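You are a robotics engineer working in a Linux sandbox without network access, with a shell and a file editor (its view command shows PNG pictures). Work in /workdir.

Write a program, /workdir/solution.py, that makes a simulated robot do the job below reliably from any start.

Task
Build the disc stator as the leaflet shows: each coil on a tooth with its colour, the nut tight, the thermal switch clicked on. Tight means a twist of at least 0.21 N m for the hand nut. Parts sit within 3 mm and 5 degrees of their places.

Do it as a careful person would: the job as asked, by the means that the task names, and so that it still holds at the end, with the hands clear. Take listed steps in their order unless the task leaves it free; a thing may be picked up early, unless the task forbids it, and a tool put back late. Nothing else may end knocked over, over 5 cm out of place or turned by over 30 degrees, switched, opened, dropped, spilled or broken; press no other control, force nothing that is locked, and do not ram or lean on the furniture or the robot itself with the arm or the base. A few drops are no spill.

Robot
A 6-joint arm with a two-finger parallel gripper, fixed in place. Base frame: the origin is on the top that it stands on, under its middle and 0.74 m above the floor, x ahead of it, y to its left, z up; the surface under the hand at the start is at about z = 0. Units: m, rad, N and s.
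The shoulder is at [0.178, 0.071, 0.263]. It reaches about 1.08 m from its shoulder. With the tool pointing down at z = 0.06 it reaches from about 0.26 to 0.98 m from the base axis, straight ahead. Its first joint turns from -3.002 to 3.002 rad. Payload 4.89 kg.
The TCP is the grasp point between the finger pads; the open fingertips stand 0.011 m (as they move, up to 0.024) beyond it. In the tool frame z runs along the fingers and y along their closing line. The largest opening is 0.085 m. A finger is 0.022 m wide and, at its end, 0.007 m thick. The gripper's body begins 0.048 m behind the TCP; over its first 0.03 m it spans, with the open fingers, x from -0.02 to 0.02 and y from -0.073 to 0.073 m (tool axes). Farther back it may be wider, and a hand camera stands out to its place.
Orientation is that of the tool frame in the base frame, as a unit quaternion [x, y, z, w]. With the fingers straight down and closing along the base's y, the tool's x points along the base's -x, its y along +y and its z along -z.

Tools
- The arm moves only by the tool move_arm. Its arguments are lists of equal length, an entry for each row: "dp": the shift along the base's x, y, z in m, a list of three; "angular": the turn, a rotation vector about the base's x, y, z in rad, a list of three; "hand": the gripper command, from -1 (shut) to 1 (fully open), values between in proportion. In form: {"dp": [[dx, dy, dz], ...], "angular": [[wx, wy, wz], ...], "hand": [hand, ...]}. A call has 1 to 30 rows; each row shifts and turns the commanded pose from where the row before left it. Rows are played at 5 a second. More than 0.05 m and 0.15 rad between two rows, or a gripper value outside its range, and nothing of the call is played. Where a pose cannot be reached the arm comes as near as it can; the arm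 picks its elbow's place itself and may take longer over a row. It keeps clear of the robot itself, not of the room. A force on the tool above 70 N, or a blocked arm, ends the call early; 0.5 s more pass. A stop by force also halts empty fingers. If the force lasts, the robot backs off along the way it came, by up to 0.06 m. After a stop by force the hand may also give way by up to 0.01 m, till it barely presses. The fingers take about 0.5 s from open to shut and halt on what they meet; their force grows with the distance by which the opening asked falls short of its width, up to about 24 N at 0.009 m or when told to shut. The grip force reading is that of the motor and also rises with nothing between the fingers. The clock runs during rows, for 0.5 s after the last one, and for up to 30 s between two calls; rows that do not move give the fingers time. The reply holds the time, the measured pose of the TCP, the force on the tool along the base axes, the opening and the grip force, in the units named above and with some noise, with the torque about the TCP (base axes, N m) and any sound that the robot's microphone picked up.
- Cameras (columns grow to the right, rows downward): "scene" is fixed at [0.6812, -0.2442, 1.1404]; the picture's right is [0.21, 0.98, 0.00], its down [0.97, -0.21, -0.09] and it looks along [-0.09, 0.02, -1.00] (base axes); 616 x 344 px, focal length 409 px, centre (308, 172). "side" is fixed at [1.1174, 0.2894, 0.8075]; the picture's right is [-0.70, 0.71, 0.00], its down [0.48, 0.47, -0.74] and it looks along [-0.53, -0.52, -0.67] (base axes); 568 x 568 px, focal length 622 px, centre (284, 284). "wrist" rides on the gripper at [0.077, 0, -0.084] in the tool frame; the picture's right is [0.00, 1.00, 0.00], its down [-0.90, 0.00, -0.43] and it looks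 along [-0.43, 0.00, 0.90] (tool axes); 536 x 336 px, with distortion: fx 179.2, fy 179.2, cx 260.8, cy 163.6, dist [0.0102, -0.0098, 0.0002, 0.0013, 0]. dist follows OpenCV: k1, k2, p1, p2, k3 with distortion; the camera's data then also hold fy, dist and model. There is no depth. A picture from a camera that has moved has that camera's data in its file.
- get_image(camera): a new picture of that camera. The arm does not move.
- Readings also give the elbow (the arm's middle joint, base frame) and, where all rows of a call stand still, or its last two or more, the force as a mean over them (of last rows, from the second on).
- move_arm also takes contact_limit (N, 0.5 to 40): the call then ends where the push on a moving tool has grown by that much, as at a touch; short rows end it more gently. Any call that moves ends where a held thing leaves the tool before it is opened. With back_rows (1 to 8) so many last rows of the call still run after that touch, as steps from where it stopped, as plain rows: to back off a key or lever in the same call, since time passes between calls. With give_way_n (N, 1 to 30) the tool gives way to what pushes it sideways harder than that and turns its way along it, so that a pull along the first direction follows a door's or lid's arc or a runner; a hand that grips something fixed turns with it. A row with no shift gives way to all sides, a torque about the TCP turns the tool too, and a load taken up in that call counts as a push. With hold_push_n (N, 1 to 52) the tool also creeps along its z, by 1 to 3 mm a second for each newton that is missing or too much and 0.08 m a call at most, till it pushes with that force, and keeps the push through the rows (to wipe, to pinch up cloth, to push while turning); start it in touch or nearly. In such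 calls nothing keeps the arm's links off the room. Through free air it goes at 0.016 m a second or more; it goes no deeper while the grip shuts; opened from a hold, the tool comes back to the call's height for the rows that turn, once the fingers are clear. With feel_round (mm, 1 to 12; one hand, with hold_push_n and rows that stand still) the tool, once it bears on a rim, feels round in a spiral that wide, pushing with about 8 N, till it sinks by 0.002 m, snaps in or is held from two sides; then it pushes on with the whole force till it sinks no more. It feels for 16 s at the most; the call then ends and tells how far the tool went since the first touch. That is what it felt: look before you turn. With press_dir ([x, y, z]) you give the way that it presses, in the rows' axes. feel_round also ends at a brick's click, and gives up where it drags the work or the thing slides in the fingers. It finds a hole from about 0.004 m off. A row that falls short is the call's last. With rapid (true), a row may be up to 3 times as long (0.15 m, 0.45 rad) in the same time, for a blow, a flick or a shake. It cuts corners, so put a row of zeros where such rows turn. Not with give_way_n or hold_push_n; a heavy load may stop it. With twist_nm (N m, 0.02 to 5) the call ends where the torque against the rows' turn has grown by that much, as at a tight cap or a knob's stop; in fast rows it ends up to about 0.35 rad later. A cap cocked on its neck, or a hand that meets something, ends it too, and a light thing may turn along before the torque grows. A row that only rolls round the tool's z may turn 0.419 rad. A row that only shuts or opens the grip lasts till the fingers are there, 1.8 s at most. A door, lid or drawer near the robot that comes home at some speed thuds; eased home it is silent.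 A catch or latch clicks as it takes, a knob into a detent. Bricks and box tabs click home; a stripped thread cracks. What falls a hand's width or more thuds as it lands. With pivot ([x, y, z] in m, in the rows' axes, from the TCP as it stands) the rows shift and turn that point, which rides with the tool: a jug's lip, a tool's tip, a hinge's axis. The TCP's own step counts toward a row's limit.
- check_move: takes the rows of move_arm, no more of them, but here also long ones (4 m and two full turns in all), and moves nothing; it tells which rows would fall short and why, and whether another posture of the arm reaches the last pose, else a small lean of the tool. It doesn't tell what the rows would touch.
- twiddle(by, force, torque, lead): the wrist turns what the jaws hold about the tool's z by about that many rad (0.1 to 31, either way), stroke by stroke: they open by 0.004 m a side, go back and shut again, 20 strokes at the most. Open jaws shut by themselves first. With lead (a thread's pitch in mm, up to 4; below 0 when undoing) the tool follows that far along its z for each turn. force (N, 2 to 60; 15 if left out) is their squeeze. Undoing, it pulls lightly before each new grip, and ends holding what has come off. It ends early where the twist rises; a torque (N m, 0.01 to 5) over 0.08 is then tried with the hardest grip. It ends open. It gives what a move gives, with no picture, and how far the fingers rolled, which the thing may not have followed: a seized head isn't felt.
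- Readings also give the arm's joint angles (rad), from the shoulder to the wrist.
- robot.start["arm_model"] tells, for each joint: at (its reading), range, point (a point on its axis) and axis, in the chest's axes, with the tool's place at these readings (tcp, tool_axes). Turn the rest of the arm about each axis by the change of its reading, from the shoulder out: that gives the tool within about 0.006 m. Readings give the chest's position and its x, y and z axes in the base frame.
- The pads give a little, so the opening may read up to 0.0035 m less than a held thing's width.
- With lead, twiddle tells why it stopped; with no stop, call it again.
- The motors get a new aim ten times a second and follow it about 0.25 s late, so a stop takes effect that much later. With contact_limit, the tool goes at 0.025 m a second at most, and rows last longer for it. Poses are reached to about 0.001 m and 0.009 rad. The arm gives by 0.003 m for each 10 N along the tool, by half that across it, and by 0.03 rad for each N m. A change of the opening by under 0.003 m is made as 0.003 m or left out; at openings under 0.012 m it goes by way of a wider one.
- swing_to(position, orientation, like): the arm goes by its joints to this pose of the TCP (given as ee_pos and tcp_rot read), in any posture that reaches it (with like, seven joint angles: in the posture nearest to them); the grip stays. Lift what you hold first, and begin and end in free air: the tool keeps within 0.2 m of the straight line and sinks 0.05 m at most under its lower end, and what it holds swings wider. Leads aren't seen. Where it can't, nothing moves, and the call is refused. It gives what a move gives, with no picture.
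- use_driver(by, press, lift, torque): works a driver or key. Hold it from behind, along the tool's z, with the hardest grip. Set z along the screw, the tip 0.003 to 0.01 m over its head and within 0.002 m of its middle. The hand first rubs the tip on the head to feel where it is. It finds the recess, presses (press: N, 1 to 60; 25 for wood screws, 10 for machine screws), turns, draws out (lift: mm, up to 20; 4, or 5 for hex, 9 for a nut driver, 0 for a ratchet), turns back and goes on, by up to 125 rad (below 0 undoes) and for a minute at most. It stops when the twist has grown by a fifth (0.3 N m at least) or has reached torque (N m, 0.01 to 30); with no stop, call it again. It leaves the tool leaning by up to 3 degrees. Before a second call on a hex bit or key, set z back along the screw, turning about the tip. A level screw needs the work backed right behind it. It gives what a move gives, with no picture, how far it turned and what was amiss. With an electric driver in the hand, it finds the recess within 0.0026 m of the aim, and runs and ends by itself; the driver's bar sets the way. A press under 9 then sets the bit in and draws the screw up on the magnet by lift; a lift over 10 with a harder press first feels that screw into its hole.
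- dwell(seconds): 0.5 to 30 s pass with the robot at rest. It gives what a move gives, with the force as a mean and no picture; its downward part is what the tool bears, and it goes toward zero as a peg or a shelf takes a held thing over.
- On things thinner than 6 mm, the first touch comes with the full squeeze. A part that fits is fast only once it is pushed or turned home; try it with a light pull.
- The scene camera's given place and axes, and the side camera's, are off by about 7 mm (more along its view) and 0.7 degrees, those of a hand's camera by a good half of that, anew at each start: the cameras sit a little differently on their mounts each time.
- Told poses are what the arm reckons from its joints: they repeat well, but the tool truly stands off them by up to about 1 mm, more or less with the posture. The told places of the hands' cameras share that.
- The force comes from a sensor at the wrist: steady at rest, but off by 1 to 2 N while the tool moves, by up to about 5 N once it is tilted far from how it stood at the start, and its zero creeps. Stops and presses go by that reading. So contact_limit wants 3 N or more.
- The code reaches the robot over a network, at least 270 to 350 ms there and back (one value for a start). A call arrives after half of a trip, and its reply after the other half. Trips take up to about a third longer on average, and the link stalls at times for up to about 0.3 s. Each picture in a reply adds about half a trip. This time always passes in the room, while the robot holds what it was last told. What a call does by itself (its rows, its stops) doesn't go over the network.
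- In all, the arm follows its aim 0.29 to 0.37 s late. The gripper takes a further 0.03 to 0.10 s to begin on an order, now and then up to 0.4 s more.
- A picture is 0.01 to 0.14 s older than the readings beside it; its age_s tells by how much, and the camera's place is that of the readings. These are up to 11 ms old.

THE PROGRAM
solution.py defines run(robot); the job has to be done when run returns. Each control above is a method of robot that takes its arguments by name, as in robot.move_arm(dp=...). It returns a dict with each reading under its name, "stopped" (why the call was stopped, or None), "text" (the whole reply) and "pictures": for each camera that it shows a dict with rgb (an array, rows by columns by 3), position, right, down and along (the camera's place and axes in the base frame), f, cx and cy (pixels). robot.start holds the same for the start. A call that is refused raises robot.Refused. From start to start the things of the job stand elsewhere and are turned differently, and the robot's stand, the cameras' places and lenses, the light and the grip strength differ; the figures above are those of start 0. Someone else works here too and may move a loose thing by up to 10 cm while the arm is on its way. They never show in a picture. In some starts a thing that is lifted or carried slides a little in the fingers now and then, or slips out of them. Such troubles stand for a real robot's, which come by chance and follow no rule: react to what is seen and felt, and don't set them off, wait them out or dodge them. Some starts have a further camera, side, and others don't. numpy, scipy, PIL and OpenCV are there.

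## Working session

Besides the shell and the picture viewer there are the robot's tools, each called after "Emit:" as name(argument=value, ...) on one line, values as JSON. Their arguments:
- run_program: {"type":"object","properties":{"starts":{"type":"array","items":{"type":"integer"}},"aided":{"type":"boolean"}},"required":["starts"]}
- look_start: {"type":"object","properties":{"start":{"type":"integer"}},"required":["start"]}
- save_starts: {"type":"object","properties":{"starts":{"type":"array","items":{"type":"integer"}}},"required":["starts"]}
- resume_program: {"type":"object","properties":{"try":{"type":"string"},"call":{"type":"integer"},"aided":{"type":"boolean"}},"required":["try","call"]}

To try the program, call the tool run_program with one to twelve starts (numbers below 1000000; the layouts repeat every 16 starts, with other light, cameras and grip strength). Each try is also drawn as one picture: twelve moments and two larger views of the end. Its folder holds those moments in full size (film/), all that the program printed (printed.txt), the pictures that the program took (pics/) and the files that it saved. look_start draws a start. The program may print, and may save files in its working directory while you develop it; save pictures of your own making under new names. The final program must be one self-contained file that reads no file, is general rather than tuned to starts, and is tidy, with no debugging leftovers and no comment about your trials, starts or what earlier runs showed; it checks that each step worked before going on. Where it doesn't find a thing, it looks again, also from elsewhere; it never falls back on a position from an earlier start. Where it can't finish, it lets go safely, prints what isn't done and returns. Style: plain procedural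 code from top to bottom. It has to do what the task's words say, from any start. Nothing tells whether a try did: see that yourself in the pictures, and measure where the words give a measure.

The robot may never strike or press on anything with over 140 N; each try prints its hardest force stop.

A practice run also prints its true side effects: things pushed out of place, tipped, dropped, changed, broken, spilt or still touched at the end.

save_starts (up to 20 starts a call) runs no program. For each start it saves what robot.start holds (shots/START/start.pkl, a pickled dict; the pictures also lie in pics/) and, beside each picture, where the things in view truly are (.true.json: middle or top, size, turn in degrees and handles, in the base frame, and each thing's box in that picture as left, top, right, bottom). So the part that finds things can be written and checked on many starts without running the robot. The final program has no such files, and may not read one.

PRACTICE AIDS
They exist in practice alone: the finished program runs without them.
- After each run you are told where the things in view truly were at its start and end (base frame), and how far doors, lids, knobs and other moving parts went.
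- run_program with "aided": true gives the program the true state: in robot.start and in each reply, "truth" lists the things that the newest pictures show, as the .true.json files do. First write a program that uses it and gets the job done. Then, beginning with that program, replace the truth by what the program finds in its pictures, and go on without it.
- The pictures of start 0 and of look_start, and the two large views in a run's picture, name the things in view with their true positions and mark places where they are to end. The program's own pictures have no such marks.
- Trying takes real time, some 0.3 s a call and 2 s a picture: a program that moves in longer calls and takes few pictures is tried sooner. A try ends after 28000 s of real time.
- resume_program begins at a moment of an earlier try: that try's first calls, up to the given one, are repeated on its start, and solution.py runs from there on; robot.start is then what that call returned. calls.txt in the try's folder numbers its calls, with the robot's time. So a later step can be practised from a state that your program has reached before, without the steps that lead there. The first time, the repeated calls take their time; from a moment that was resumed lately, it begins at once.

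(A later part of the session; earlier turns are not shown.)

```bash
cd /workdir; cat src/a_base.py src/b_move.py
```

```text
"""Builds the disc stator: nine coils, the centre bush, the connection board, the hand nut, the thermal switch.

A pose is a pair (position, axes) in the base frame. A part's pose is that of its middle, with z up when fitted.
"""
from contextlib import suppress
from types import SimpleNamespace

import cv2
import numpy as np
from scipy.optimize import least_squares
from scipy.spatial.transform import Rotation

PI = np.pi
UP = np.array([0.0, 0.0, 1.0])
STILL = [0.0, 0.0, 0.0]

# The arm and its hand.
SHOULDER = np.array([0.06, 0.0, 0.263])
UPPER_ARM, FOREARM, SIDE_OFFSET, WRIST_LINK, HAND_LENGTH = 0.425, 0.392, 0.134, 0.1, 0.242
ROLL_LIMIT, FOLD_LIMIT = 2.93, 1.1
FULL_OPENING, GRIP_PLAY, LOOK_BACK = 0.085, 0.014, 0.11
CAMERA_PLACE, CAMERA_TILT = np.array([0.0768, 0.0, -0.0845]), 0.4455
CLEAR_ROWS = 187

# What stands round the work: the robot's raised plate and its post, and the leaflets behind the stator.
STAND_MIDDLE, STAND_HALF = np.array([0.015, -0.02, 0.08]), np.array([0.135, 0.195, 0.02])
POST = (-0.087, -0.17, 0.03, 1.0)
LEAFLET_GAP, LEAFLET_SLOPE, LEAFLET_TOP, WALL_GAP = 0.2, np.radians(58), 0.265, 0.44
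LEAFLET_MIDDLES, LEAFLET_HALF = np.array([-0.012, 0.65]), 0.25
CLUTTER_TOP = 0.03

# The stator, in its own frame: x points from the stud to the switch holder.
PLATE_HALF, PLATE_TOP, SEAT, TOOTH_TOP, STUD_TOP = 0.111, 0.010, 0.022, 0.049, 0.076
COIL_RING, DOT_RING, DOT_RADIUS = 0.061, 0.0635, 0.0063
TAB_RING, BOARD_SEAT, NUT_SEAT, NUT_TRAVEL = 0.100, 0.046, 0.064, 0.009
STATOR_PILLARS = ((0, 0, 0.088, 0.05), (0, 0, 0.045, 0.065), (0, 0, 0.016, 0.081), (0.1, 0, 0.015, 0.032),
                  (0, 0.1, 0.013, 0.032), (0, -0.1, 0.013, 0.032))
TOOTH_ANGLES = (np.arange(9) + 0.5) * 2 * PI / 9
THREAD_PITCH, NUT_TWISTS = 1.5, (0.3, 0.3, 0.3, 0.3, 0.27, 0.24)

# The parts: their sizes, and their tints (log red/green, log blue/green) beside the table's.
COILS = ("red coil", "yellow coil", "blue coil")
BUSH, BOARD, NUT, SWITCH = "centre bush", "connection board", "hand nut", "thermal switch"
ROUND = (BUSH, BOARD, NUT)
SIZES = {**{coil: (0.044, 0.051, 0.024) for coil in COILS}, BUSH: (0.034, 0.034, 0.024),
         BOARD: (0.090, 0.090, 0.018), NUT: (0.032, 0.032, 0.016), SWITCH: (0.0206, 0.0146, 0.026)}
TINTS = {"red coil": (0.65, 0.05), "yellow coil": (0.13, -0.56), "blue coil": (-0.24, 0.49), BUSH: (-0.07, 0.10),
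         BOARD: (-0.18, -0.22), NUT: (0.13, -0.48), SWITCH: (-0.04, 0.08)}
CONTRASTS = {"red coil": (2.2, -1.1, -1.1), "yellow coil": (1.0, 1.0, -2.0), "blue coil": (-1.1, -1.1, 2.2),
             BUSH: (-5.0, 0.0, 5.0), BOARD: (2.5, -2.5, 0.0), NUT: (3.0, 1.5, -4.5), SWITCH: (0.0, 0.5, 1.5)}
COIL_GRIPS = ((0.0, 0.0, 0.0, 0.044), (0.0087, 0.0022, 1.222, 0.048), (0.0, 0.0053, 0.733, 0.053))
COIL_HOLE = np.array([[-0.0146, 0.008, 0], [-0.0146, -0.008, 0], [0.0146, -0.0186, 0], [0.0146, 0.0186, 0]])
COIL_WALL = 0.0074

# How far a part may be shifted along, and turned about, the base's axes when it is fitted to a picture.
ON_TABLE, ON_SEAT = (0.005, 0.005, 0.0, 0.0, 0.0, 0.2), (0.002, 0.002, 0.0, 0.0, 0.0, 0.03)
IN_HAND, ANYHOW = (0.0001, 0.0001, 0.004, 0.0, 0.0, 0.0), (0.005, 0.005, 0.005, 0.2, 0.2, 0.2)

S = SimpleNamespace()


class Setback(Exception):
    """A step went wrong and may be tried again."""


class Unfinished(Exception):
    """The job cannot be carried on."""


# ---------------------------------------------------------------- poses

def turn(vector):
    return cv2.Rodrigues(np.array(vector, float))[0]


def turn_between(axes_from, axes_to):
    return Rotation.from_matrix(axes_to @ axes_from.T).as_rotvec()


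def heading(angle):
    return np.array([np.cos(angle), np.sin(angle), 0.0])


def bearing(vector):
    return np.arctan2(vector[1], vector[0])


def apart(a, b):
    """The distance between two points as seen from above."""
    return np.hypot(a[0] - b[0], a[1] - b[1])


def compose(a, b):
    return a[0] + a[1] @ b[0], a[1] @ b[1]


def invert(pose):
    return -pose[1].T @ pose[0], pose[1].T


def shifted(pose, shift):
    return pose[0] + shift, pose[1]


def backed(pose, distance):
    """The tool pose drawn back along the fingers."""
    return shifted(pose, -distance * pose[1][:, 2])


def tool_axes(yaw, pitch=0.0):
    """Fingers down with the camera towards yaw; a positive pitch raises the camera's side."""
    return turn(yaw * UP) @ np.diag([1.0, -1.0, -1.0]) @ turn([0, pitch, 0])


# ---------------------------------------------------------------- the arm's posture

def posture_of(pose):
    """Swing of the base, reach and height of the forearm's end, and the three angles of the wrist.

    S.wrist is 1 while the wrist stands ahead of the forearm's end, and -1 while it is folded back.
    """
    side, along = pose[1][:, 0], pose[1][:, 2]
    wrist = pose[0] - HAND_LENGTH * along - SHOULDER
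    swing = bearing(wrist) - np.arcsin(SIDE_OFFSET / max(np.hypot(*wrist[:2]), SIDE_OFFSET))
    ahead, left = heading(swing), heading(swing + PI / 2)
    link = np.cross(along, left)
    link /= np.linalg.norm(link)
    dip = np.arctan2(-link[2], link @ ahead) + (1 - S.wrist) * PI / 2
    link *= S.wrist
    end = wrist - WRIST_LINK * link
    return np.array([swing, end @ ahead, end[2], dip, S.wrist * np.arccos(along @ left),
                     np.arctan2(np.cross(side, link) @ along, -link @ side)])


def pose_of(posture):
    swing, reach, height, dip, lean, roll = posture
    link = turn(swing * UP) @ turn([0, dip, 0])
    wrist = SHOULDER + turn(swing * UP) @ [reach, SIDE_OFFSET, height] + WRIST_LINK * link[:, 0]
    axes = link @ turn([PI / 2 - lean, 0, 0]) @ np.diag([-1.0, 1.0, -1.0]) @ turn(roll * UP)
    return wrist + HAND_LENGTH * axes[:, 2], axes


def joints_of(posture):
    """The joint angles, as the robot reads them."""
    swing, reach, height, dip, lean, roll = posture
    stretch = reach ** 2 + height ** 2 - UPPER_ARM ** 2 - FOREARM ** 2
    elbow = np.arccos(np.clip(stretch / (2 * UPPER_ARM * FOREARM), -1, 1))
    shoulder = np.arctan2(reach, height) - np.arctan2(FOREARM * np.sin(elbow), UPPER_ARM + FOREARM * np.cos(elbow))
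    return np.array([swing, shoulder, 0.0, elbow, shoulder + elbow - dip, lean, roll])


def reach_to_spare(posture):
    """How far the posture is from the arm's limits and the forearm from the post; below zero it is out of reach."""
    stretch, joints = np.hypot(posture[1], posture[2]), joints_of(posture)
    ahead, left, _ = (np.array(POST[:3]) - SHOULDER) @ turn(posture[0] * UP)
    post = np.hypot(max(min(UPPER_ARM * np.sin(joints[1]), posture[1]) - ahead, 0), min(left, 0))
    return min(stretch - 0.16, 0.805 - stretch, posture[1] - 0.08, post - 0.082, 0.03 - min(left, ahead),
               0.2 * (ROLL_LIMIT - abs(joints[6])), 0.2 * (joints[4] + FOLD_LIMIT))


def tip_length(opening):
    """How far the fingertips stand beyond the TCP."""
    return 0.024 - 0.057 + np.sqrt(0.057 ** 2 - (opening / 2 - 0.0063) ** 2)


# ---------------------------------------------------------------- pictures

def project(picture, points):
    x, y, z = ((points - picture.position) @ picture.axes).T
    z = np.maximum(z, 1e-3)
    x, y = np.clip(x / z, -2, 2), np.clip(y / z, -2, 2)
    k1, k2, p1, p2, k3 = picture.dist
    r2 = x * x + y * y
    gain = 1 + r2 * (k1 + r2 * (k2 + r2 * k3))
    u = x * gain + 2 * p1 * x * y + p2 * (r2 + 2 * x * x)
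    v = y * gain + 2 * p2 * x * y + p1 * (r2 + 2 * y * y)
    return np.stack([u.T, v.T], -1) * picture.focal + picture.centre


def remounted(picture, mount):
    """The picture with its camera shifted and turned a little on its mount."""
    position, axes = compose((picture.position, picture.axes), (mount[:3], turn(mount[3:])))
    return SimpleNamespace(**{**vars(picture), "position": position, "axes": axes})


def read_picture(shot, camera):
    axes = Rotation.from_matrix(np.column_stack([shot["right"], shot["down"], shot["along"]])).as_matrix()
    rgb = np.asarray(shot["rgb"], np.float32)
    return SimpleNamespace(rgb=rgb, position=np.array(shot["position"], float), axes=axes,
                           focal=np.array([shot["f"], shot.get("fy", shot["f"])]),
                           centre=np.array([shot["cx"], shot["cy"]]), dist=shot.get("dist", np.zeros(5)),
                           rows=CLEAR_ROWS if camera == "wrist" else len(rgb))


def sample(image, pixels):
    pixels = np.asarray(pixels, np.float32)
    grid = pixels if pixels.ndim == 3 else pixels[None]
    values = cv2.remap(image, grid, None, cv2.INTER_CUBIC, borderMode=cv2.BORDER_REPLICATE)
    return values if pixels.ndim == 3 else values[0]


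def in_view(picture, pixels):
    """Which pixels lie in the part of the picture that the fingers never hide."""
    u, v = pixels[..., 0], pixels[..., 1]
    return (u > 2) & (u < picture.rgb.shape[1] - 3) & (v > 2) & (v < picture.rows - 3)


def square(half, step):
    """Points of a level square grid round the origin."""
    line = np.arange(-round(half / step), round(half / step) + 1) * step
    x, y = np.meshgrid(line, line)
    return np.stack([x, y, np.zeros_like(x)], -1)


def tint(rgb):
    logs = np.log(np.maximum(rgb, 0) + 4)
    return np.stack([logs[..., 0] - logs[..., 1], logs[..., 2] - logs[..., 1]], -1)


# ---------------------------------------------------------------- keeping clear

def hand_balls(opening):
    """Balls that cover the hand, in the tool frame: x, y, z, radius and the room wanted round each."""
    y, tip = opening / 2, tip_length(opening)
    finger = [(x, y + 0.004, tip - z, 0.005, 0.003) for x in (-0.006, 0.006) for z in (0.005, 0.016, 0.028)]
    finger += [(0, y + 0.016, tip - 0.052, 0.016, 0.008), (0, 0.022 + 0.7 * y, -0.06, 0.022, 0.012)]
    body = [(0, 0, -0.088, 0.04, 0.015), (0, 0, -0.13, 0.042, 0.015), (0, 0, -0.19, 0.045, 0.02),
            (-0.042, 0, -0.08, 0.024, 0.012), (-0.042, 0, -0.105, 0.024, 0.012), (0.082, 0, -0.097, 0.021, 0.015)]
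    return np.array(finger + [(x, -y, *rest) for x, y, *rest in finger] + body)


def arm_balls(pose, posture):
    """Balls that cover the wrist and the forearm, in the base frame."""
    ahead, shoulder = heading(posture[0]), joints_of(posture)[1]
    elbow = SHOULDER + UPPER_ARM * (np.sin(shoulder) * ahead + np.cos(shoulder) * UP)
    end = SHOULDER + posture[1] * ahead + posture[2] * UP
    wrist = [pose[0] - HAND_LENGTH * pose[1][:, 2], end + SIDE_OFFSET * heading(posture[0] + PI / 2), end]
    return np.array([(*point, 0.06, 0.03) for point in wrist]
                    + [(*(end + share * (elbow - end)), 0.045, 0.01) for share in (0.25, 0.5)])


def box_distance(points, half):
    beyond = np.abs(points) - half
    return np.linalg.norm(np.maximum(beyond, 0), axis=-1) + np.minimum(beyond.max(-1), 0)


def pillar_distance(points, pillars):
    """Distance to the nearest of some upright cylinders, each given as x, y, radius and top."""
    pillars = np.array(pillars)
    radial = np.linalg.norm(points[:, None, :2] - pillars[:, :2], axis=2)
    return box_distance(np.stack([radial, np.abs(points[:, 2:]) + 0 * radial], -1), pillars[:, 2:]).min(1)


def room_at(points, ignore=None):
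    """Distance from points to all that stands on the table; ignore is a loose part or the stator."""
    local = (points - S.stator[0]) @ S.stator[1]
    face = (local[:, 0] + LEAFLET_GAP) * np.sin(LEAFLET_SLOPE) + local[:, 2] * np.cos(LEAFLET_SLOPE)
    side = np.abs(local[:, 1:2] - LEAFLET_MIDDLES).min(1) - LEAFLET_HALF
    leaflet = np.max([face, side, local[:, 2] - LEAFLET_TOP], axis=0)
    if ignore is not None and ignore is not S.stator:
        leaflet = np.maximum(leaflet, 0.06 - np.linalg.norm(points - ignore.pose[0], axis=1))
    distances = [leaflet, local[:, 0] + WALL_GAP, box_distance(points - STAND_MIDDLE, STAND_HALF)]
    pillars = [POST] + [(*part.pose[0][:2], spread_of(part.kind), part.top) for part in S.loose if part is not ignore]
    if ignore is not S.stator:
        distances += [box_distance(local, [PLATE_HALF, PLATE_HALF, PLATE_TOP]), pillar_distance(local, STATOR_PILLARS)]
    return np.min(distances + [pillar_distance(points, pillars)], axis=0)


def spread_of(kind):
    """The radius of a part as seen from above."""
    return 0.031 if kind in COILS else 0.016 if kind == SWITCH else SIZES[kind][0] / 2


def crowding(pose, opening, ignore=None, floor=0.0, load=None):
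    """Zero where hand and arm have all the room they want, and one more for each place where they come to touch."""
    balls = hand_balls(opening) if load is None else np.vstack([hand_balls(opening), load])
    balls[:, :3] = pose[0] + balls[:, :3] @ pose[1].T
    balls = np.vstack([balls, arm_balls(pose, posture_of(pose))])
    room = np.minimum(room_at(balls[:, :3], ignore), balls[:, 2] - floor) - balls[:, 3]
    return (np.maximum(1 - room / balls[:, 4], 0) ** 2).sum()


def strain(pose, opening, ignore=None, floor=0.0):
    """The crowding of a pose, with a little more near the arm's limits; infinite out of reach."""
    spare = reach_to_spare(posture_of(pose))
    return np.inf if spare < 0 else crowding(pose, opening, ignore, floor) + 0.1 * max(1 - spare / 0.03, 0) ** 2


def load_balls():
    """Balls round the foot of the held part, in the tool frame."""
    if S.held is None:
        return None
    position, axes = S.held.pose
    radius, depth = spread_of(S.held.kind), SIZES[S.held.kind][2] / 2
    foot = position - depth * here()[1][2]
    level = here()[1].T
    return np.array([(*(foot + level @ (radius * heading(a))), 0.0, 0.008) for a in np.arange(8) * PI / 4])


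# ---------------------------------------------------------------- moving

def here():
    return np.array(S.now["ee_pos"]), Rotation.from_quat(S.now["tcp_rot"]).as_matrix()


def note(reply):
    """Keeps the readings of a reply, and notices when the held part has left the fingers."""
    S.now = reply
    if S.held is not None and reply["opening"] < S.held.width - 0.008:
        kind, S.held, S.last_seen = S.held.kind, None, here()[0] * [1, 1, 0]
        raise Setback(f"the {kind} slipped out of the fingers")
    return reply


def play(shifts, turns, **options):
    """Plays rows with the present grip; returns why they ended early, or None."""
    command = float(np.clip(2 * S.opening / FULL_OPENING - 1, -1, 1))
    for first in range(0, len(shifts), 30):
        rows = slice(first, first + 30)
        reply = note(S.robot.move_arm(dp=np.array(shifts[rows]).tolist(), angular=np.array(turns[rows]).tolist(),
                                      hand=[command] * len(shifts[rows]), **options))
        if reply["stopped"] or "out of reach" in reply["text"]:
            return reply["stopped"] or "out of reach"
    return None


def rows_through(poses, step=0.048, angle=0.145):
    shifts, turns = [], []
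    for a, b in zip([here()] + poses, poses):
        shift, rotation = b[0] - a[0], turn_between(a[1], b[1])
        count = int(max(np.linalg.norm(shift) / step, np.linalg.norm(rotation) / angle)) + 1
        shifts += [shift / count] * count
        turns += [rotation / count] * count
    return shifts, turns


def glide(*poses):
    """Moves through some poses; an arm that cannot go on rises a little, towards the middle of its reach."""
    trouble = play(*rows_through(list(poses)))
    if trouble == "out of reach":
        outwards = heading(bearing(here()[0] - SHOULDER)) * np.sign(0.6 - apart(here()[0], SHOULDER))
        play(*rows_through([shifted(here(), 0.06 * UP + 0.04 * outwards)]))
    if trouble:
        raise Setback(f"the arm stopped on its way: {trouble}")


def settle(pose):
    """Moves straight to a pose close by and takes out what error is left."""
    for _ in range(2):
        if np.linalg.norm(here()[0] - pose[0]) > 0.0006 or np.linalg.norm(turn_between(here()[1], pose[1])) > 0.01:
            glide(pose)


def feel_to(pose, force=6):
    """Moves slowly straight to a pose; true if it met something on the way."""
    return play(*rows_through([pose], step=0.004), contact_limit=force) is not None


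def set_opening(opening):
    S.opening = opening
    play([STILL], [STILL])


def route(goal):
    """The lowest clear way to a pose: straight up, round the base, and straight down; None if there is none."""
    start = here()
    first, last = posture_of(start), posture_of(goal)
    count = int(max(np.abs(last - first) / [0.07, 0.04, 1, 0.1, 0.1, 0.1])) + 1
    line = [pose_of(first + (last - first) * share) for share in np.linspace(0, 1, count + 1)]
    slope = np.linspace(start[0][2], goal[0][2], count + 1)
    heights = np.arange(slope.min(), max(slope.max(), 0.45) + 0.01, 0.01)
    columns = [[(np.array([*position[:2], z]), axes) for z in heights] for position, axes in line]
    columns = [[pose for pose in column if reach_to_spare(posture_of(pose)) > 0.002] or column for column in columns]
    opening, load, options = max(S.now["opening"], S.opening), load_balls(), []
    for height in heights[::2]:
        way = [min(column, key=lambda pose: abs(pose[0][2] - max(z, height))) for column, z in zip(columns, slope)]
        worst = max(crowding(pose, opening, floor=CLUTTER_TOP, load=load) for pose in way)
        if worst < 1:
            options.append((worst + 0.5 * height, way + [goal]))
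        if worst < 0.15:
            break
    log('route', worst, goal[0]) if not options else None
    return min(options, key=lambda option: option[0])[1] if options else None


def travel(goal):
    way = route(goal)
    if way is None:
        raise Setback("the arm has no clear way")
    glide(*way)


def within_reach(*poses):
    """Asks the robot whether it can travel to the first pose and go on straight through the others."""
    way = route(poses[0])
    if way is None:
        return False
    shifts, turns = rows_through(way[:-1:len(way) // 16 + 1] + way[-2:] + list(poses[1:]), step=2.0, angle=2.0)
    return not S.robot.check_move(dp=np.array(shifts).tolist(), angular=np.array(turns).tolist(),
                                  hand=[1.0] * len(shifts)).get("would fall short")


def take_posture(posture):
    """Swings the arm into a posture by its joints, unless it stands so already."""
    joints, (position, axes) = joints_of(posture), pose_of(posture)
    if np.abs(joints - S.now["joint angles"]).max() > 0.3:
        with suppress(S.robot.Refused):
            note(S.robot.swing_to(position=position.tolist(), orientation=Rotation.from_matrix(axes).as_quat().tolist(),
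                                  like=joints.tolist()))
    S.wrist = np.sign(S.now["joint angles"][5])
    if np.abs(joints - S.now["joint angles"]).max() > 0.3:
        raise Setback("the arm found no way into the posture that it needs")


def fold_wrist(side):
    """Folds the wrist back (-1) or ahead (1), in free air on the open side of the stator."""
    if S.wrist != side:
        swing = bearing(S.stator[0] - SHOULDER) + 0.3
        before, after = (np.array([swing, 0.42, 0.18, (1 - s) * PI / 2, s * PI / 2, 0]) for s in (S.wrist, side))
        travel(pose_of(before))
        take_posture(after)


def effort(pose):
    """A small cost for the way from the present pose."""
    return 0.01 * np.abs(posture_of(pose) - posture_of(here()))[[0, 3, 4, 5]].sum()


# ---------------------------------------------------------------- looking

def is_table(tints):
    return (np.abs(tints[..., 1] - tints[..., 0]) < 0.07) & (np.abs(tints.sum(-1)) < 0.12)


def balanced(picture):
    """The picture with its colours scaled so that the bare table is about one, and its saturation as a fourth."""
    rgb = picture.rgb / np.float32(np.exp([S.table_tint[0], 0, S.table_tint[1]]))
    tints = tint(cv2.GaussianBlur(rgb, (0, 0), 1.2))
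    green = rgb[:picture.rows, :, 1]
    table = green[is_table(tints[:picture.rows]) & (green > np.median(green) / 2)]
    level = np.median(table) if table.size > 2000 else np.percentile(green, 85)
    layers = np.dstack([rgb, np.ptp(rgb, axis=2)]) / np.float32(level)
    return SimpleNamespace(**vars(picture), layers=layers, tints=tints)


def take_picture(camera="wrist"):
    picture = read_picture(S.robot.get_image(camera=camera)["pictures"][camera], camera)
    return balanced(remounted(picture, S.mount) if camera == "wrist" else picture)


def viewpoint(target, distance, yaw, pitch):
    """The tool pose that shows the target a little above the middle of the wrist picture."""
    axes, angle = tool_axes(yaw, pitch), 0.2 - CAMERA_TILT
    return target - axes @ (CAMERA_PLACE + distance * np.array([np.sin(angle), 0, np.cos(angle)])), axes


def look_at(target, distance, yaw=None, pitch=0.0):
    """Takes a wrist picture of a point from a clear pose near the given yaw and pitch, or else from farther off."""
    for far, tilts in ((1.0, (0.0, -0.25, 0.25, 0.5)), (1.5, (0.0, 0.3, 0.6, 0.9))):
        options = []
        for direction in (yaw or 0.0) + np.arange(16) * PI / 8:
            for tilt in tilts:
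                pose = viewpoint(target, far * distance, direction, pitch + tilt)
                cost = strain(pose, FULL_OPENING, floor=CLUTTER_TOP)
                if cost < 1:
                    wish = effort(pose) if yaw is None else 0.5 * (1 - np.cos(direction - yaw))
                    options.append((cost + wish + 0.2 * abs(tilt), pose))
        for _, pose in sorted(options, key=lambda option: option[0])[:8]:
            if within_reach(pose):
                travel(pose)
                return take_picture()
    log('noview', target)
    return take_picture()
```

```bash
cd /workdir; cat src/c_stator.py src/d_parts.py
```

```text
# ---------------------------------------------------------------- the stator

def on_stator(x, y, z):
    return S.stator[0] + S.stator[1] @ [x, y, z]


def dot_places(centre, yaw):
    return np.array([[centre[0], centre[1], TOOTH_TOP] + DOT_RING * heading(yaw + angle) for angle in TOOTH_ANGLES])


def spot_stator(picture):
    """Score and pose of the best ring of nine coloured dots; the holder lies in the gap that faces a plate's edge."""
    step = 0.0025
    points = square(0.9, step) + [0.3, -0.1, TOOTH_TOP]
    pixels = project(picture, points)
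    rgb = sample(picture.rgb, pixels)
    colour = rgb / (np.abs(cv2.blur(rgb, (41, 41))) + 4)
    colour = np.linalg.norm(colour - colour.mean(2, keepdims=True), axis=2) * in_view(picture, pixels)
    colour = np.minimum(colour, 0.5)
    patch = square(0.08, step)
    disc = np.float32(np.linalg.norm(patch, axis=2) < 0.08)
    mean, mean_square = (cv2.filter2D(image, -1, disc / disc.sum()) for image in (colour, colour ** 2))
    spread = np.sqrt(np.maximum(mean_square - mean ** 2, 0) + 0.02 ** 2) * np.sqrt(disc.sum())
    rings = []
    for phase in np.arange(10) * 2 * PI / 90:
        gaps = np.linalg.norm(patch[:, :, None, :2] - dot_places(STILL, phase)[:, :2], axis=3).min(2)
        template = np.exp(-(gaps / DOT_RADIUS) ** 4)
        template = np.float32((template - (template * disc).sum() / disc.sum()) * disc)
        scores = cv2.filter2D(colour, -1, template / np.linalg.norm(template)) / spread
        rings.append((scores.max(), points.reshape(-1, 3)[scores.argmax()] * [1, 1, 0], phase))
    score, centre, phase = max(rings, key=lambda ring: ring[0])

    def plate_contrast(yaw):
        rim = np.vstack([np.linspace([1, -1, 0], [1, 1, 0], 21) @ turn((yaw + k * PI / 2) * UP).T for k in range(4)])
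        pixels = [project(picture, centre + PLATE_TOP * UP + (PLATE_HALF + gap) * rim) for gap in (-0.006, 0.007)]
        inside, outside = (sample(picture.rgb, side)[:, 1] for side in pixels)
        return np.sum((outside - inside) / (np.abs(outside + inside) + 8) * in_view(picture, pixels[1]))

    return score, (centre, turn(max(phase + np.arange(9) * 2 * PI / 9, key=plate_contrast) * UP))


def dot_pixel(picture, place):
    """Where the middle of the coloured dot near a place shows in the picture, or None."""
    patch = square(0.011, 0.0005)
    for _ in range(4):
        pixels = project(picture, place + patch)
        colour = np.ptp(sample(picture.rgb, pixels), axis=2)
        low, high = np.percentile(colour, [25, 92])
        if high - low < 10 or not in_view(picture, pixels).all():
            return None
        weight = np.clip(2 * (colour - low) / (high - low) - 0.5, 0, 1) * (np.linalg.norm(patch, axis=2) < 0.011)
        place = place + np.average(patch.reshape(-1, 3), axis=0, weights=weight.ravel() + 1e-9)
    radius = 0.0005 * np.sqrt(weight.sum() / PI)
    return project(picture, place) if abs(radius - DOT_RADIUS) < 0.0015 else None


def calibrate(pictures):
    """Fits the stator's pose and the wrist camera's mount to the dots; returns the share of dots that agree."""
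    guess = np.array([*S.stator[0][:2], bearing(S.stator[1][:, 0]), 0, 0, 0, 0, 0, 0])

    def misses(values):
        shown = np.array([project(remounted(picture, values[3:]), dot_places(values, values[2]))
                          for picture in pictures])
        return np.concatenate([np.nan_to_num(shown - found).ravel(), values[3:] / 0.03])

    for _ in range(3):
        found = np.full((len(pictures), 9, 2), np.nan)
        for view, picture in enumerate(pictures):
            for tooth, place in enumerate(dot_places(guess, guess[2])):
                pixel = dot_pixel(remounted(picture, guess[3:]), place)
                if pixel is not None:
                    found[view, tooth] = pixel
        guess = least_squares(misses, guess, loss="soft_l1", f_scale=0.5).x
    S.stator, S.mount = (np.array([*guess[:2], 0]), turn(guess[2] * UP)), guess[3:]
    errors = np.linalg.norm(misses(guess)[:-6].reshape(found.shape), axis=2)
    return np.mean((errors < 1) & ~np.isnan(found[..., 0]))


def tints_at(pictures, points):
    """The median tint of each group of points, over the pictures that show them."""
    tints = []
    for picture in pictures:
        pixels = project(picture, points)
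        tints.append(np.where(in_view(picture, pixels)[..., None], tint(sample(picture.rgb, pixels)), np.nan))
    return np.nanmedian(np.concatenate(tints, axis=1), axis=1)


def find_stator():
    """Finds the stator, sets the wrist camera right on its dots, and reads the colour of each tooth."""
    for attempt in range(6):
        S.mount = np.zeros(6)
        score, pose = max((spot_stator(take_picture(camera)) for camera in ("scene", "wrist")), key=lambda s: s[0])
        if score < 0.55:
            posture = posture_of((np.array([*here()[0][:2], 0.42]), here()[1]))
            glide(pose_of(posture), pose_of(posture + [0.3 * (attempt + 1) * (-1) ** attempt, 0, 0, 0, 0, 0]))
            continue
        S.stator = pose
        score, pose = spot_stator(look_at(on_stator(0, 0, TOOTH_TOP), 0.3))
        if score < 0.55:
            continue
        S.stator = pose
        outwards = bearing(pose[0] - SHOULDER)
        pictures = [look_at(on_stator(0, 0, TOOTH_TOP), distance, outwards + yaw, pitch) for distance, yaw, pitch in
                    ((0.26, 1.0, 0.0), (0.17, 1.8, 0.1), (0.2, 2.6, -0.15), (0.16, 3.4, 0.2), (0.24, 4.2, 0.3),
                     (0.18, 5.0, 0.0))]
        if calibrate(pictures) < 0.6:
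            continue
        pictures = [remounted(picture, S.mount) for picture in pictures]
        ring = np.array([[on_stator(*0.17 * heading(angle)) for angle in np.linspace(-2, 2, 60)]])
        S.table_tint = tints_at(pictures, ring)[0]
        dots = dot_places(S.stator[0], bearing(S.stator[1][:, 0]))[:, None] + square(0.002, 0.002).reshape(-1, 3)
        S.colours = [max(COILS, key=lambda coil: np.dot(dot, TINTS[coil]) / np.linalg.norm(TINTS[coil]))
                     for dot in tints_at(pictures, dots) - S.table_tint]
        if all(S.colours.count(coil) == 3 for coil in COILS):
            return
    raise Unfinished("the stator was not found")


# ---------------------------------------------------------------- seeing the parts

def edges(points, normals, contrast, saturation=0.0):
    """Rows of point, normal and the weights of colours and saturation whose sum falls by about one at the edge."""
    return np.hstack([points, normals, np.tile([*contrast, saturation], (len(points), 1))])


def circle(radius, height, contrast, count=32):
    normals = np.array([heading(angle) for angle in np.arange(count) * 2 * PI / count])
    return edges(radius * normals + height * UP, normals, contrast)


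def polygon(corners, offset, contrast):
    """The sides of a counter-clockwise polygon round the origin, moved outwards by an offset."""
    sides = []
    for a, b in zip(corners, np.roll(corners, -1, axis=0)):
        normal = np.cross(b - a, UP) / np.linalg.norm(b - a)
        sides.append(edges(np.linspace(a, b, 12)[1:-1] + offset * normal, np.tile(normal, (10, 1)), contrast))
    return np.vstack(sides)


def hull_of(kind):
    """Points round both faces of a part, about its middle."""
    x, y, z = np.array(SIZES[kind]) / 2
    if kind in COILS:
        rim = polygon(COIL_HOLE, COIL_WALL, STILL)[:, :3]
    elif kind == SWITCH:
        rim = np.array([[-x, y, 0], [-x, -y, 0], [x, -y, 0], [x, y, 0]])
    else:
        rim = circle(x, 0.0, STILL)[:, :3]
    return np.vstack([rim + z * UP, rim - z * UP])


def depth_of(kind, axes):
    """How far a part with these axes reaches below its middle."""
    return -(hull_of(kind) @ axes[2]).min()


def on_side(axes):
    return abs(axes[2, 2]) < 0.5


def turned_over(axes):
    return axes * [1, -1, -1]


def levelled(kind, pose):
    """The pose without the lean that a part has when it rests partly on something else."""
    position, axes = pose
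    normal = axes[:, np.argmax(np.abs(axes[2])) if kind == SWITCH else 2]
    if kind != SWITCH and on_side(axes):
        return pose
    lean = np.arccos(min(abs(normal[2]), 1.0))
    return position, turn(np.sign(normal[2]) * np.cross(normal, UP) / np.sinc(lean / PI)) @ axes


def silhouette(kind, axes, sight):
    points = hull_of(kind) @ axes.T
    flat = points[:, :2] - points[:, 2:] * sight[:2] / sight[2]
    order = cv2.convexHull(np.float32(flat * 1000), returnPoints=False).ravel()
    order = np.append(order, order[0])
    steps = np.diff(flat[order], axis=0)
    lengths = np.append(0, np.cumsum(np.linalg.norm(steps, axis=1)))
    marks = (np.arange(48) + 0.5) / 48 * lengths[-1]
    normals = [heading(bearing(steps[k]) - PI / 2) for k in np.searchsorted(lengths, marks) - 1]
    points = np.column_stack([np.interp(marks, lengths, line) for line in points[order].T])
    return edges(points, normals, (-10, 0, 10)) if kind == BUSH else edges(points, normals, (0, 0, 0), 4.0)


def outline(kind, axes, sight):
    """The edges by which a part is known, about its middle, when it lies with these axes and is seen along sight."""
    top, contrast = SIZES[kind][2] / 2, np.array(CONTRASTS[kind])
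    if kind != SWITCH and on_side(axes):
        return silhouette(kind, axes, sight)
    if kind != SWITCH and axes[2, 2] < 0:
        axes = turned_over(axes)
    if kind in COILS:
        hole = COIL_HOLE + top * UP
        rows = np.vstack([polygon(hole, COIL_WALL, contrast), polygon(hole, 0.0, -contrast)])
    elif kind == BOARD:
        rings = [circle(radius, 0.003 - top, contrast * side, 12)
                 for radius, side in ((0.0288, -1), (0.0326, 1), (0.0368, -1), (0.0406, 1))]
        rows = np.vstack([circle(0.0448, 0.003 - top, -contrast - 0.25, 64)] + rings)
    elif kind == SWITCH:
        order = np.roll([0, 1, 2], 2 - np.argmax(np.abs(axes[2])))
        x, y, top = np.array(SIZES[kind])[order] / 2
        axes = axes[:, order] if axes[2, order[2]] > 0 else turned_over(axes[:, order])
        rows = polygon(np.array([[-x, y, top], [-x, -y, top], [x, -y, top], [x, y, top]]), 0.0, contrast)
        facing = rows[:, 3:6] @ axes.T @ sight < -0.1 * np.linalg.norm(sight)
        rows = np.vstack([rows, rows[facing] * [1, 1, -1, 1, 1, 1, 0.5, 0.5, 0.5, 0.5]])
    else:
        hole = -contrast / 2 - 0.5 if kind == NUT else [-0.8, -0.8, -0.8]
        rows = np.vstack([circle(SIZES[kind][0] / 2 - 0.0005, top, contrast), circle(0.0052, top, hole, 16)])
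    return np.hstack([rows[:, :3] @ axes.T, rows[:, 3:6] @ axes.T, rows[:, 6:]])


def table_share(picture, points):
    """The share of some points at which the picture shows bare table."""
    pixels = project(picture, points)
    return np.mean(is_table(sample(picture.tints, pixels)) & in_view(picture, pixels))


def search(picture, kind, pose, half, most=1):
    """Likely poses of a part within a square round a pose, at its height and with any turn about the upright."""
    sight = pose[0] - picture.position
    step = max(0.001, 0.9 * np.linalg.norm(sight) / picture.focal[0])
    reach = int((spread_of(kind) + 0.01) / step) + 3
    level = np.median(outline(kind, pose[1], sight)[:, 2])
    grid = square(half + reach * step, step) + pose[0]
    plan = cv2.GaussianBlur(sample(picture.layers, project(picture, grid + level * UP)), (0, 0), 0.6)
    yaws = np.arange(30 if kind in COILS else 15 if kind == SWITCH or on_side(pose[1]) else 1) * PI / 15
    scores = []
    for yaw in yaws:
        rows = outline(kind, turn(yaw * UP) @ pose[1], sight)
        flat = rows[:, :2] + (level - rows[:, 2:3]) * sight[:2] / sight[2]
        template = np.zeros((2 * reach + 1, 2 * reach + 1, 4), np.float32)
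        for side in (-1, 1):
            x, y = np.rint(flat / step + 1.1 * side * rows[:, 3:5]).clip(-reach, reach).astype(int).T + reach
            np.add.at(template, (y, x), -side * rows[:, 6:] / len(rows))
        scores.append(cv2.matchTemplate(plan, template, cv2.TM_CCORR))
    best, which = np.max(scores, axis=0), np.argmax(scores, axis=0)
    peaks = np.argwhere((best == cv2.dilate(best, np.ones((reach // 2, reach // 2)))) & (best > 0.15))
    peaks = sorted(peaks, key=lambda peak: -best[tuple(peak)])[:most]
    return [(grid[y + reach, x + reach], turn(yaws[which[y, x]] * UP) @ pose[1]) for y, x in peaks]


def refine(pictures, kind, pose, freedom):
    """Fits a part's outline to the edges in some pictures; returns the pose and the share of the outline found."""
    outlines = [outline(kind, pose[1], pose[0] - picture.position) for picture in pictures]
    sources = np.repeat(np.arange(len(pictures)), [len(rows) for rows in outlines])
    freedom = np.array(freedom) * [1, 1, 1, 1, 1, kind not in ROUND or on_side(pose[1])]
    contrasts, offsets = np.vstack(outlines)[:, None, 6:], np.arange(-16, 17) / 4

    def moved(values):
        return pose[0] + (values * freedom)[:3], turn((values * freedom)[3:])

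    def shown(values, outwards=0.0):
        position, rotation = moved(values)
        return np.vstack([project(picture, position + (rows[:, :3] + outwards * rows[:, 3:6]) @ rotation.T)
                          for picture, rows in zip(pictures, outlines)])

    def misses(values):
        return np.append(((shown(values) - found) * normals).sum(1) * strong, 0.3 * values)

    values = np.zeros(6)
    for nearness in (4.0, 2.5, 1.5):
        pixels = shown(values)
        normals = shown(values, 0.0005) - pixels
        normals /= np.linalg.norm(normals, axis=1, keepdims=True) + 1e-9
        lines = pixels[:, None] + offsets[:, None] * normals[:, None]
        profile = np.vstack([sample(picture.layers, lines[sources == k]) for k, picture in enumerate(pictures)])
        profile = (profile * contrasts).sum(2)
        fall = profile[:, :-8] - profile[:, 8:]
        peak = (fall * np.exp(-0.5 * (offsets[4:-4] / nearness) ** 2)).argmax(1)
        strength = fall[np.arange(len(fall)), peak]
        weight = np.maximum(fall - 0.6 * strength[:, None], 1e-9) * (np.abs(np.arange(25) - peak[:, None]) <= 5)
        found = pixels + normals * ((weight @ offsets[4:-4]) / weight.sum(1))[:, None]
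        strong = strength > 0.2
        values = least_squares(misses, values, loss="soft_l1", f_scale=0.4, max_nfev=12).x
    position, rotation = moved(values)
    slack = 0.5 + 0.0003 * pictures[0].focal[0] / np.linalg.norm(position - pictures[0].position)
    there = strong & (np.abs(misses(values)[:-6]) < slack)
    return (position, rotation @ pose[1]), there.sum() / (40 * len(pictures) if kind == SWITCH else len(there))


def face_points(kind, pose):
    """Points on a part's upper face, just inside its outline, or on its waist if it lies on its side."""
    if kind != SWITCH and on_side(pose[1]):
        waist = (hull_of(kind) * [1, 1, 0]) @ pose[1].T
        return pose[0] + waist[waist[:, 2] > 0.5 * waist[:, 2].max()]
    rows = outline(kind, pose[1], -UP)[:64 if kind == BOARD else 32 if kind in ROUND else 40]
    return pose[0] + rows[:, :3] - 0.003 * rows[:, 3:6]


def has_its_colour(picture, kind, pose):
    seen = np.median(sample(picture.tints, project(picture, face_points(kind, pose))), axis=0)
    return np.linalg.norm(seen - TINTS[kind]) < 0.04 + 0.55 * np.linalg.norm(TINTS[kind])


def resting_poses(kind, place, toppled=False):
    """The ways in which a part lies on the table at a place, as it was laid out or also after toppling."""
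    ways = [np.eye(3)]
    if kind == SWITCH or toppled and kind != BOARD:
        rolls = (0, PI, 1.92) if kind in COILS else (0, PI / 2) if kind == SWITCH else (0,)
        ways += [turn([0, PI / 2, 0]) @ turn(roll * UP) for roll in rolls]
    return [(np.array([*place[:2], depth_of(kind, axes)]), axes) for axes in ways]


def loose_part(kind, pose, quality=1.0, sharpness=0.0, is_flat=True):
    return SimpleNamespace(kind=kind, pose=pose, top=pose[0][2] + depth_of(kind, pose[1]), quality=quality,
                           sharpness=sharpness, is_flat=is_flat, is_read=False, is_stuck=False)


def parts_in(picture, kind, place, half):
    """The parts of a kind that the picture shows on the table, within a square round a place; best first."""
    parts = []
    for rest in resting_poses(kind, place):
        for pose in search(picture, kind, rest, half, most=100):
            ring = pose[0] + circle(spread_of(kind) + 0.012, 0.0, STILL)[:, :3]
            if table_share(picture, ring) > 0.4 and has_its_colour(picture, kind, pose):
                pose, quality = refine([picture], kind, pose, ON_TABLE)
                sharpness = quality / np.sqrt(np.linalg.norm(pose[0] - picture.position))
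                if quality > (0.8 if kind == SWITCH else 0.5 if kind == BOARD else 0.6):
                    parts.append(loose_part(kind, pose, quality, sharpness))
    return sorted(parts, key=lambda part: -part.quality)


def fit_anyhow(pictures, kind, place):
    """The pose and quality of a part that may lie raised, aslant or on its side, where the first picture shows it."""
    ray, fits = place - pictures[0].position, []
    for rest, axes in resting_poses(kind, place, toppled=True):
        for lift in np.arange(0, 0.056, 0.007):
            guess = place + ray * (rest[2] + lift - place[2]) / ray[2], axes
            for position, turned in sum((search(picture, kind, guess, 0.015) for picture in pictures), []):
                leans = [STILL] + [0.4 * heading(a) for a in np.arange(6) * PI / 3 if lift and not on_side(axes)]
                fits += [refine(pictures, kind, (position, turn(lean) @ turned), ANYHOW) for lean in leans]
    for _ in range(3):
        fits = [refine(pictures, kind, pose, ANYHOW) for pose, _ in sorted(fits, key=lambda fit: -fit[1])[:8]]
    return max(fits, key=lambda fit: fit[1], default=(None, 0.0))
```

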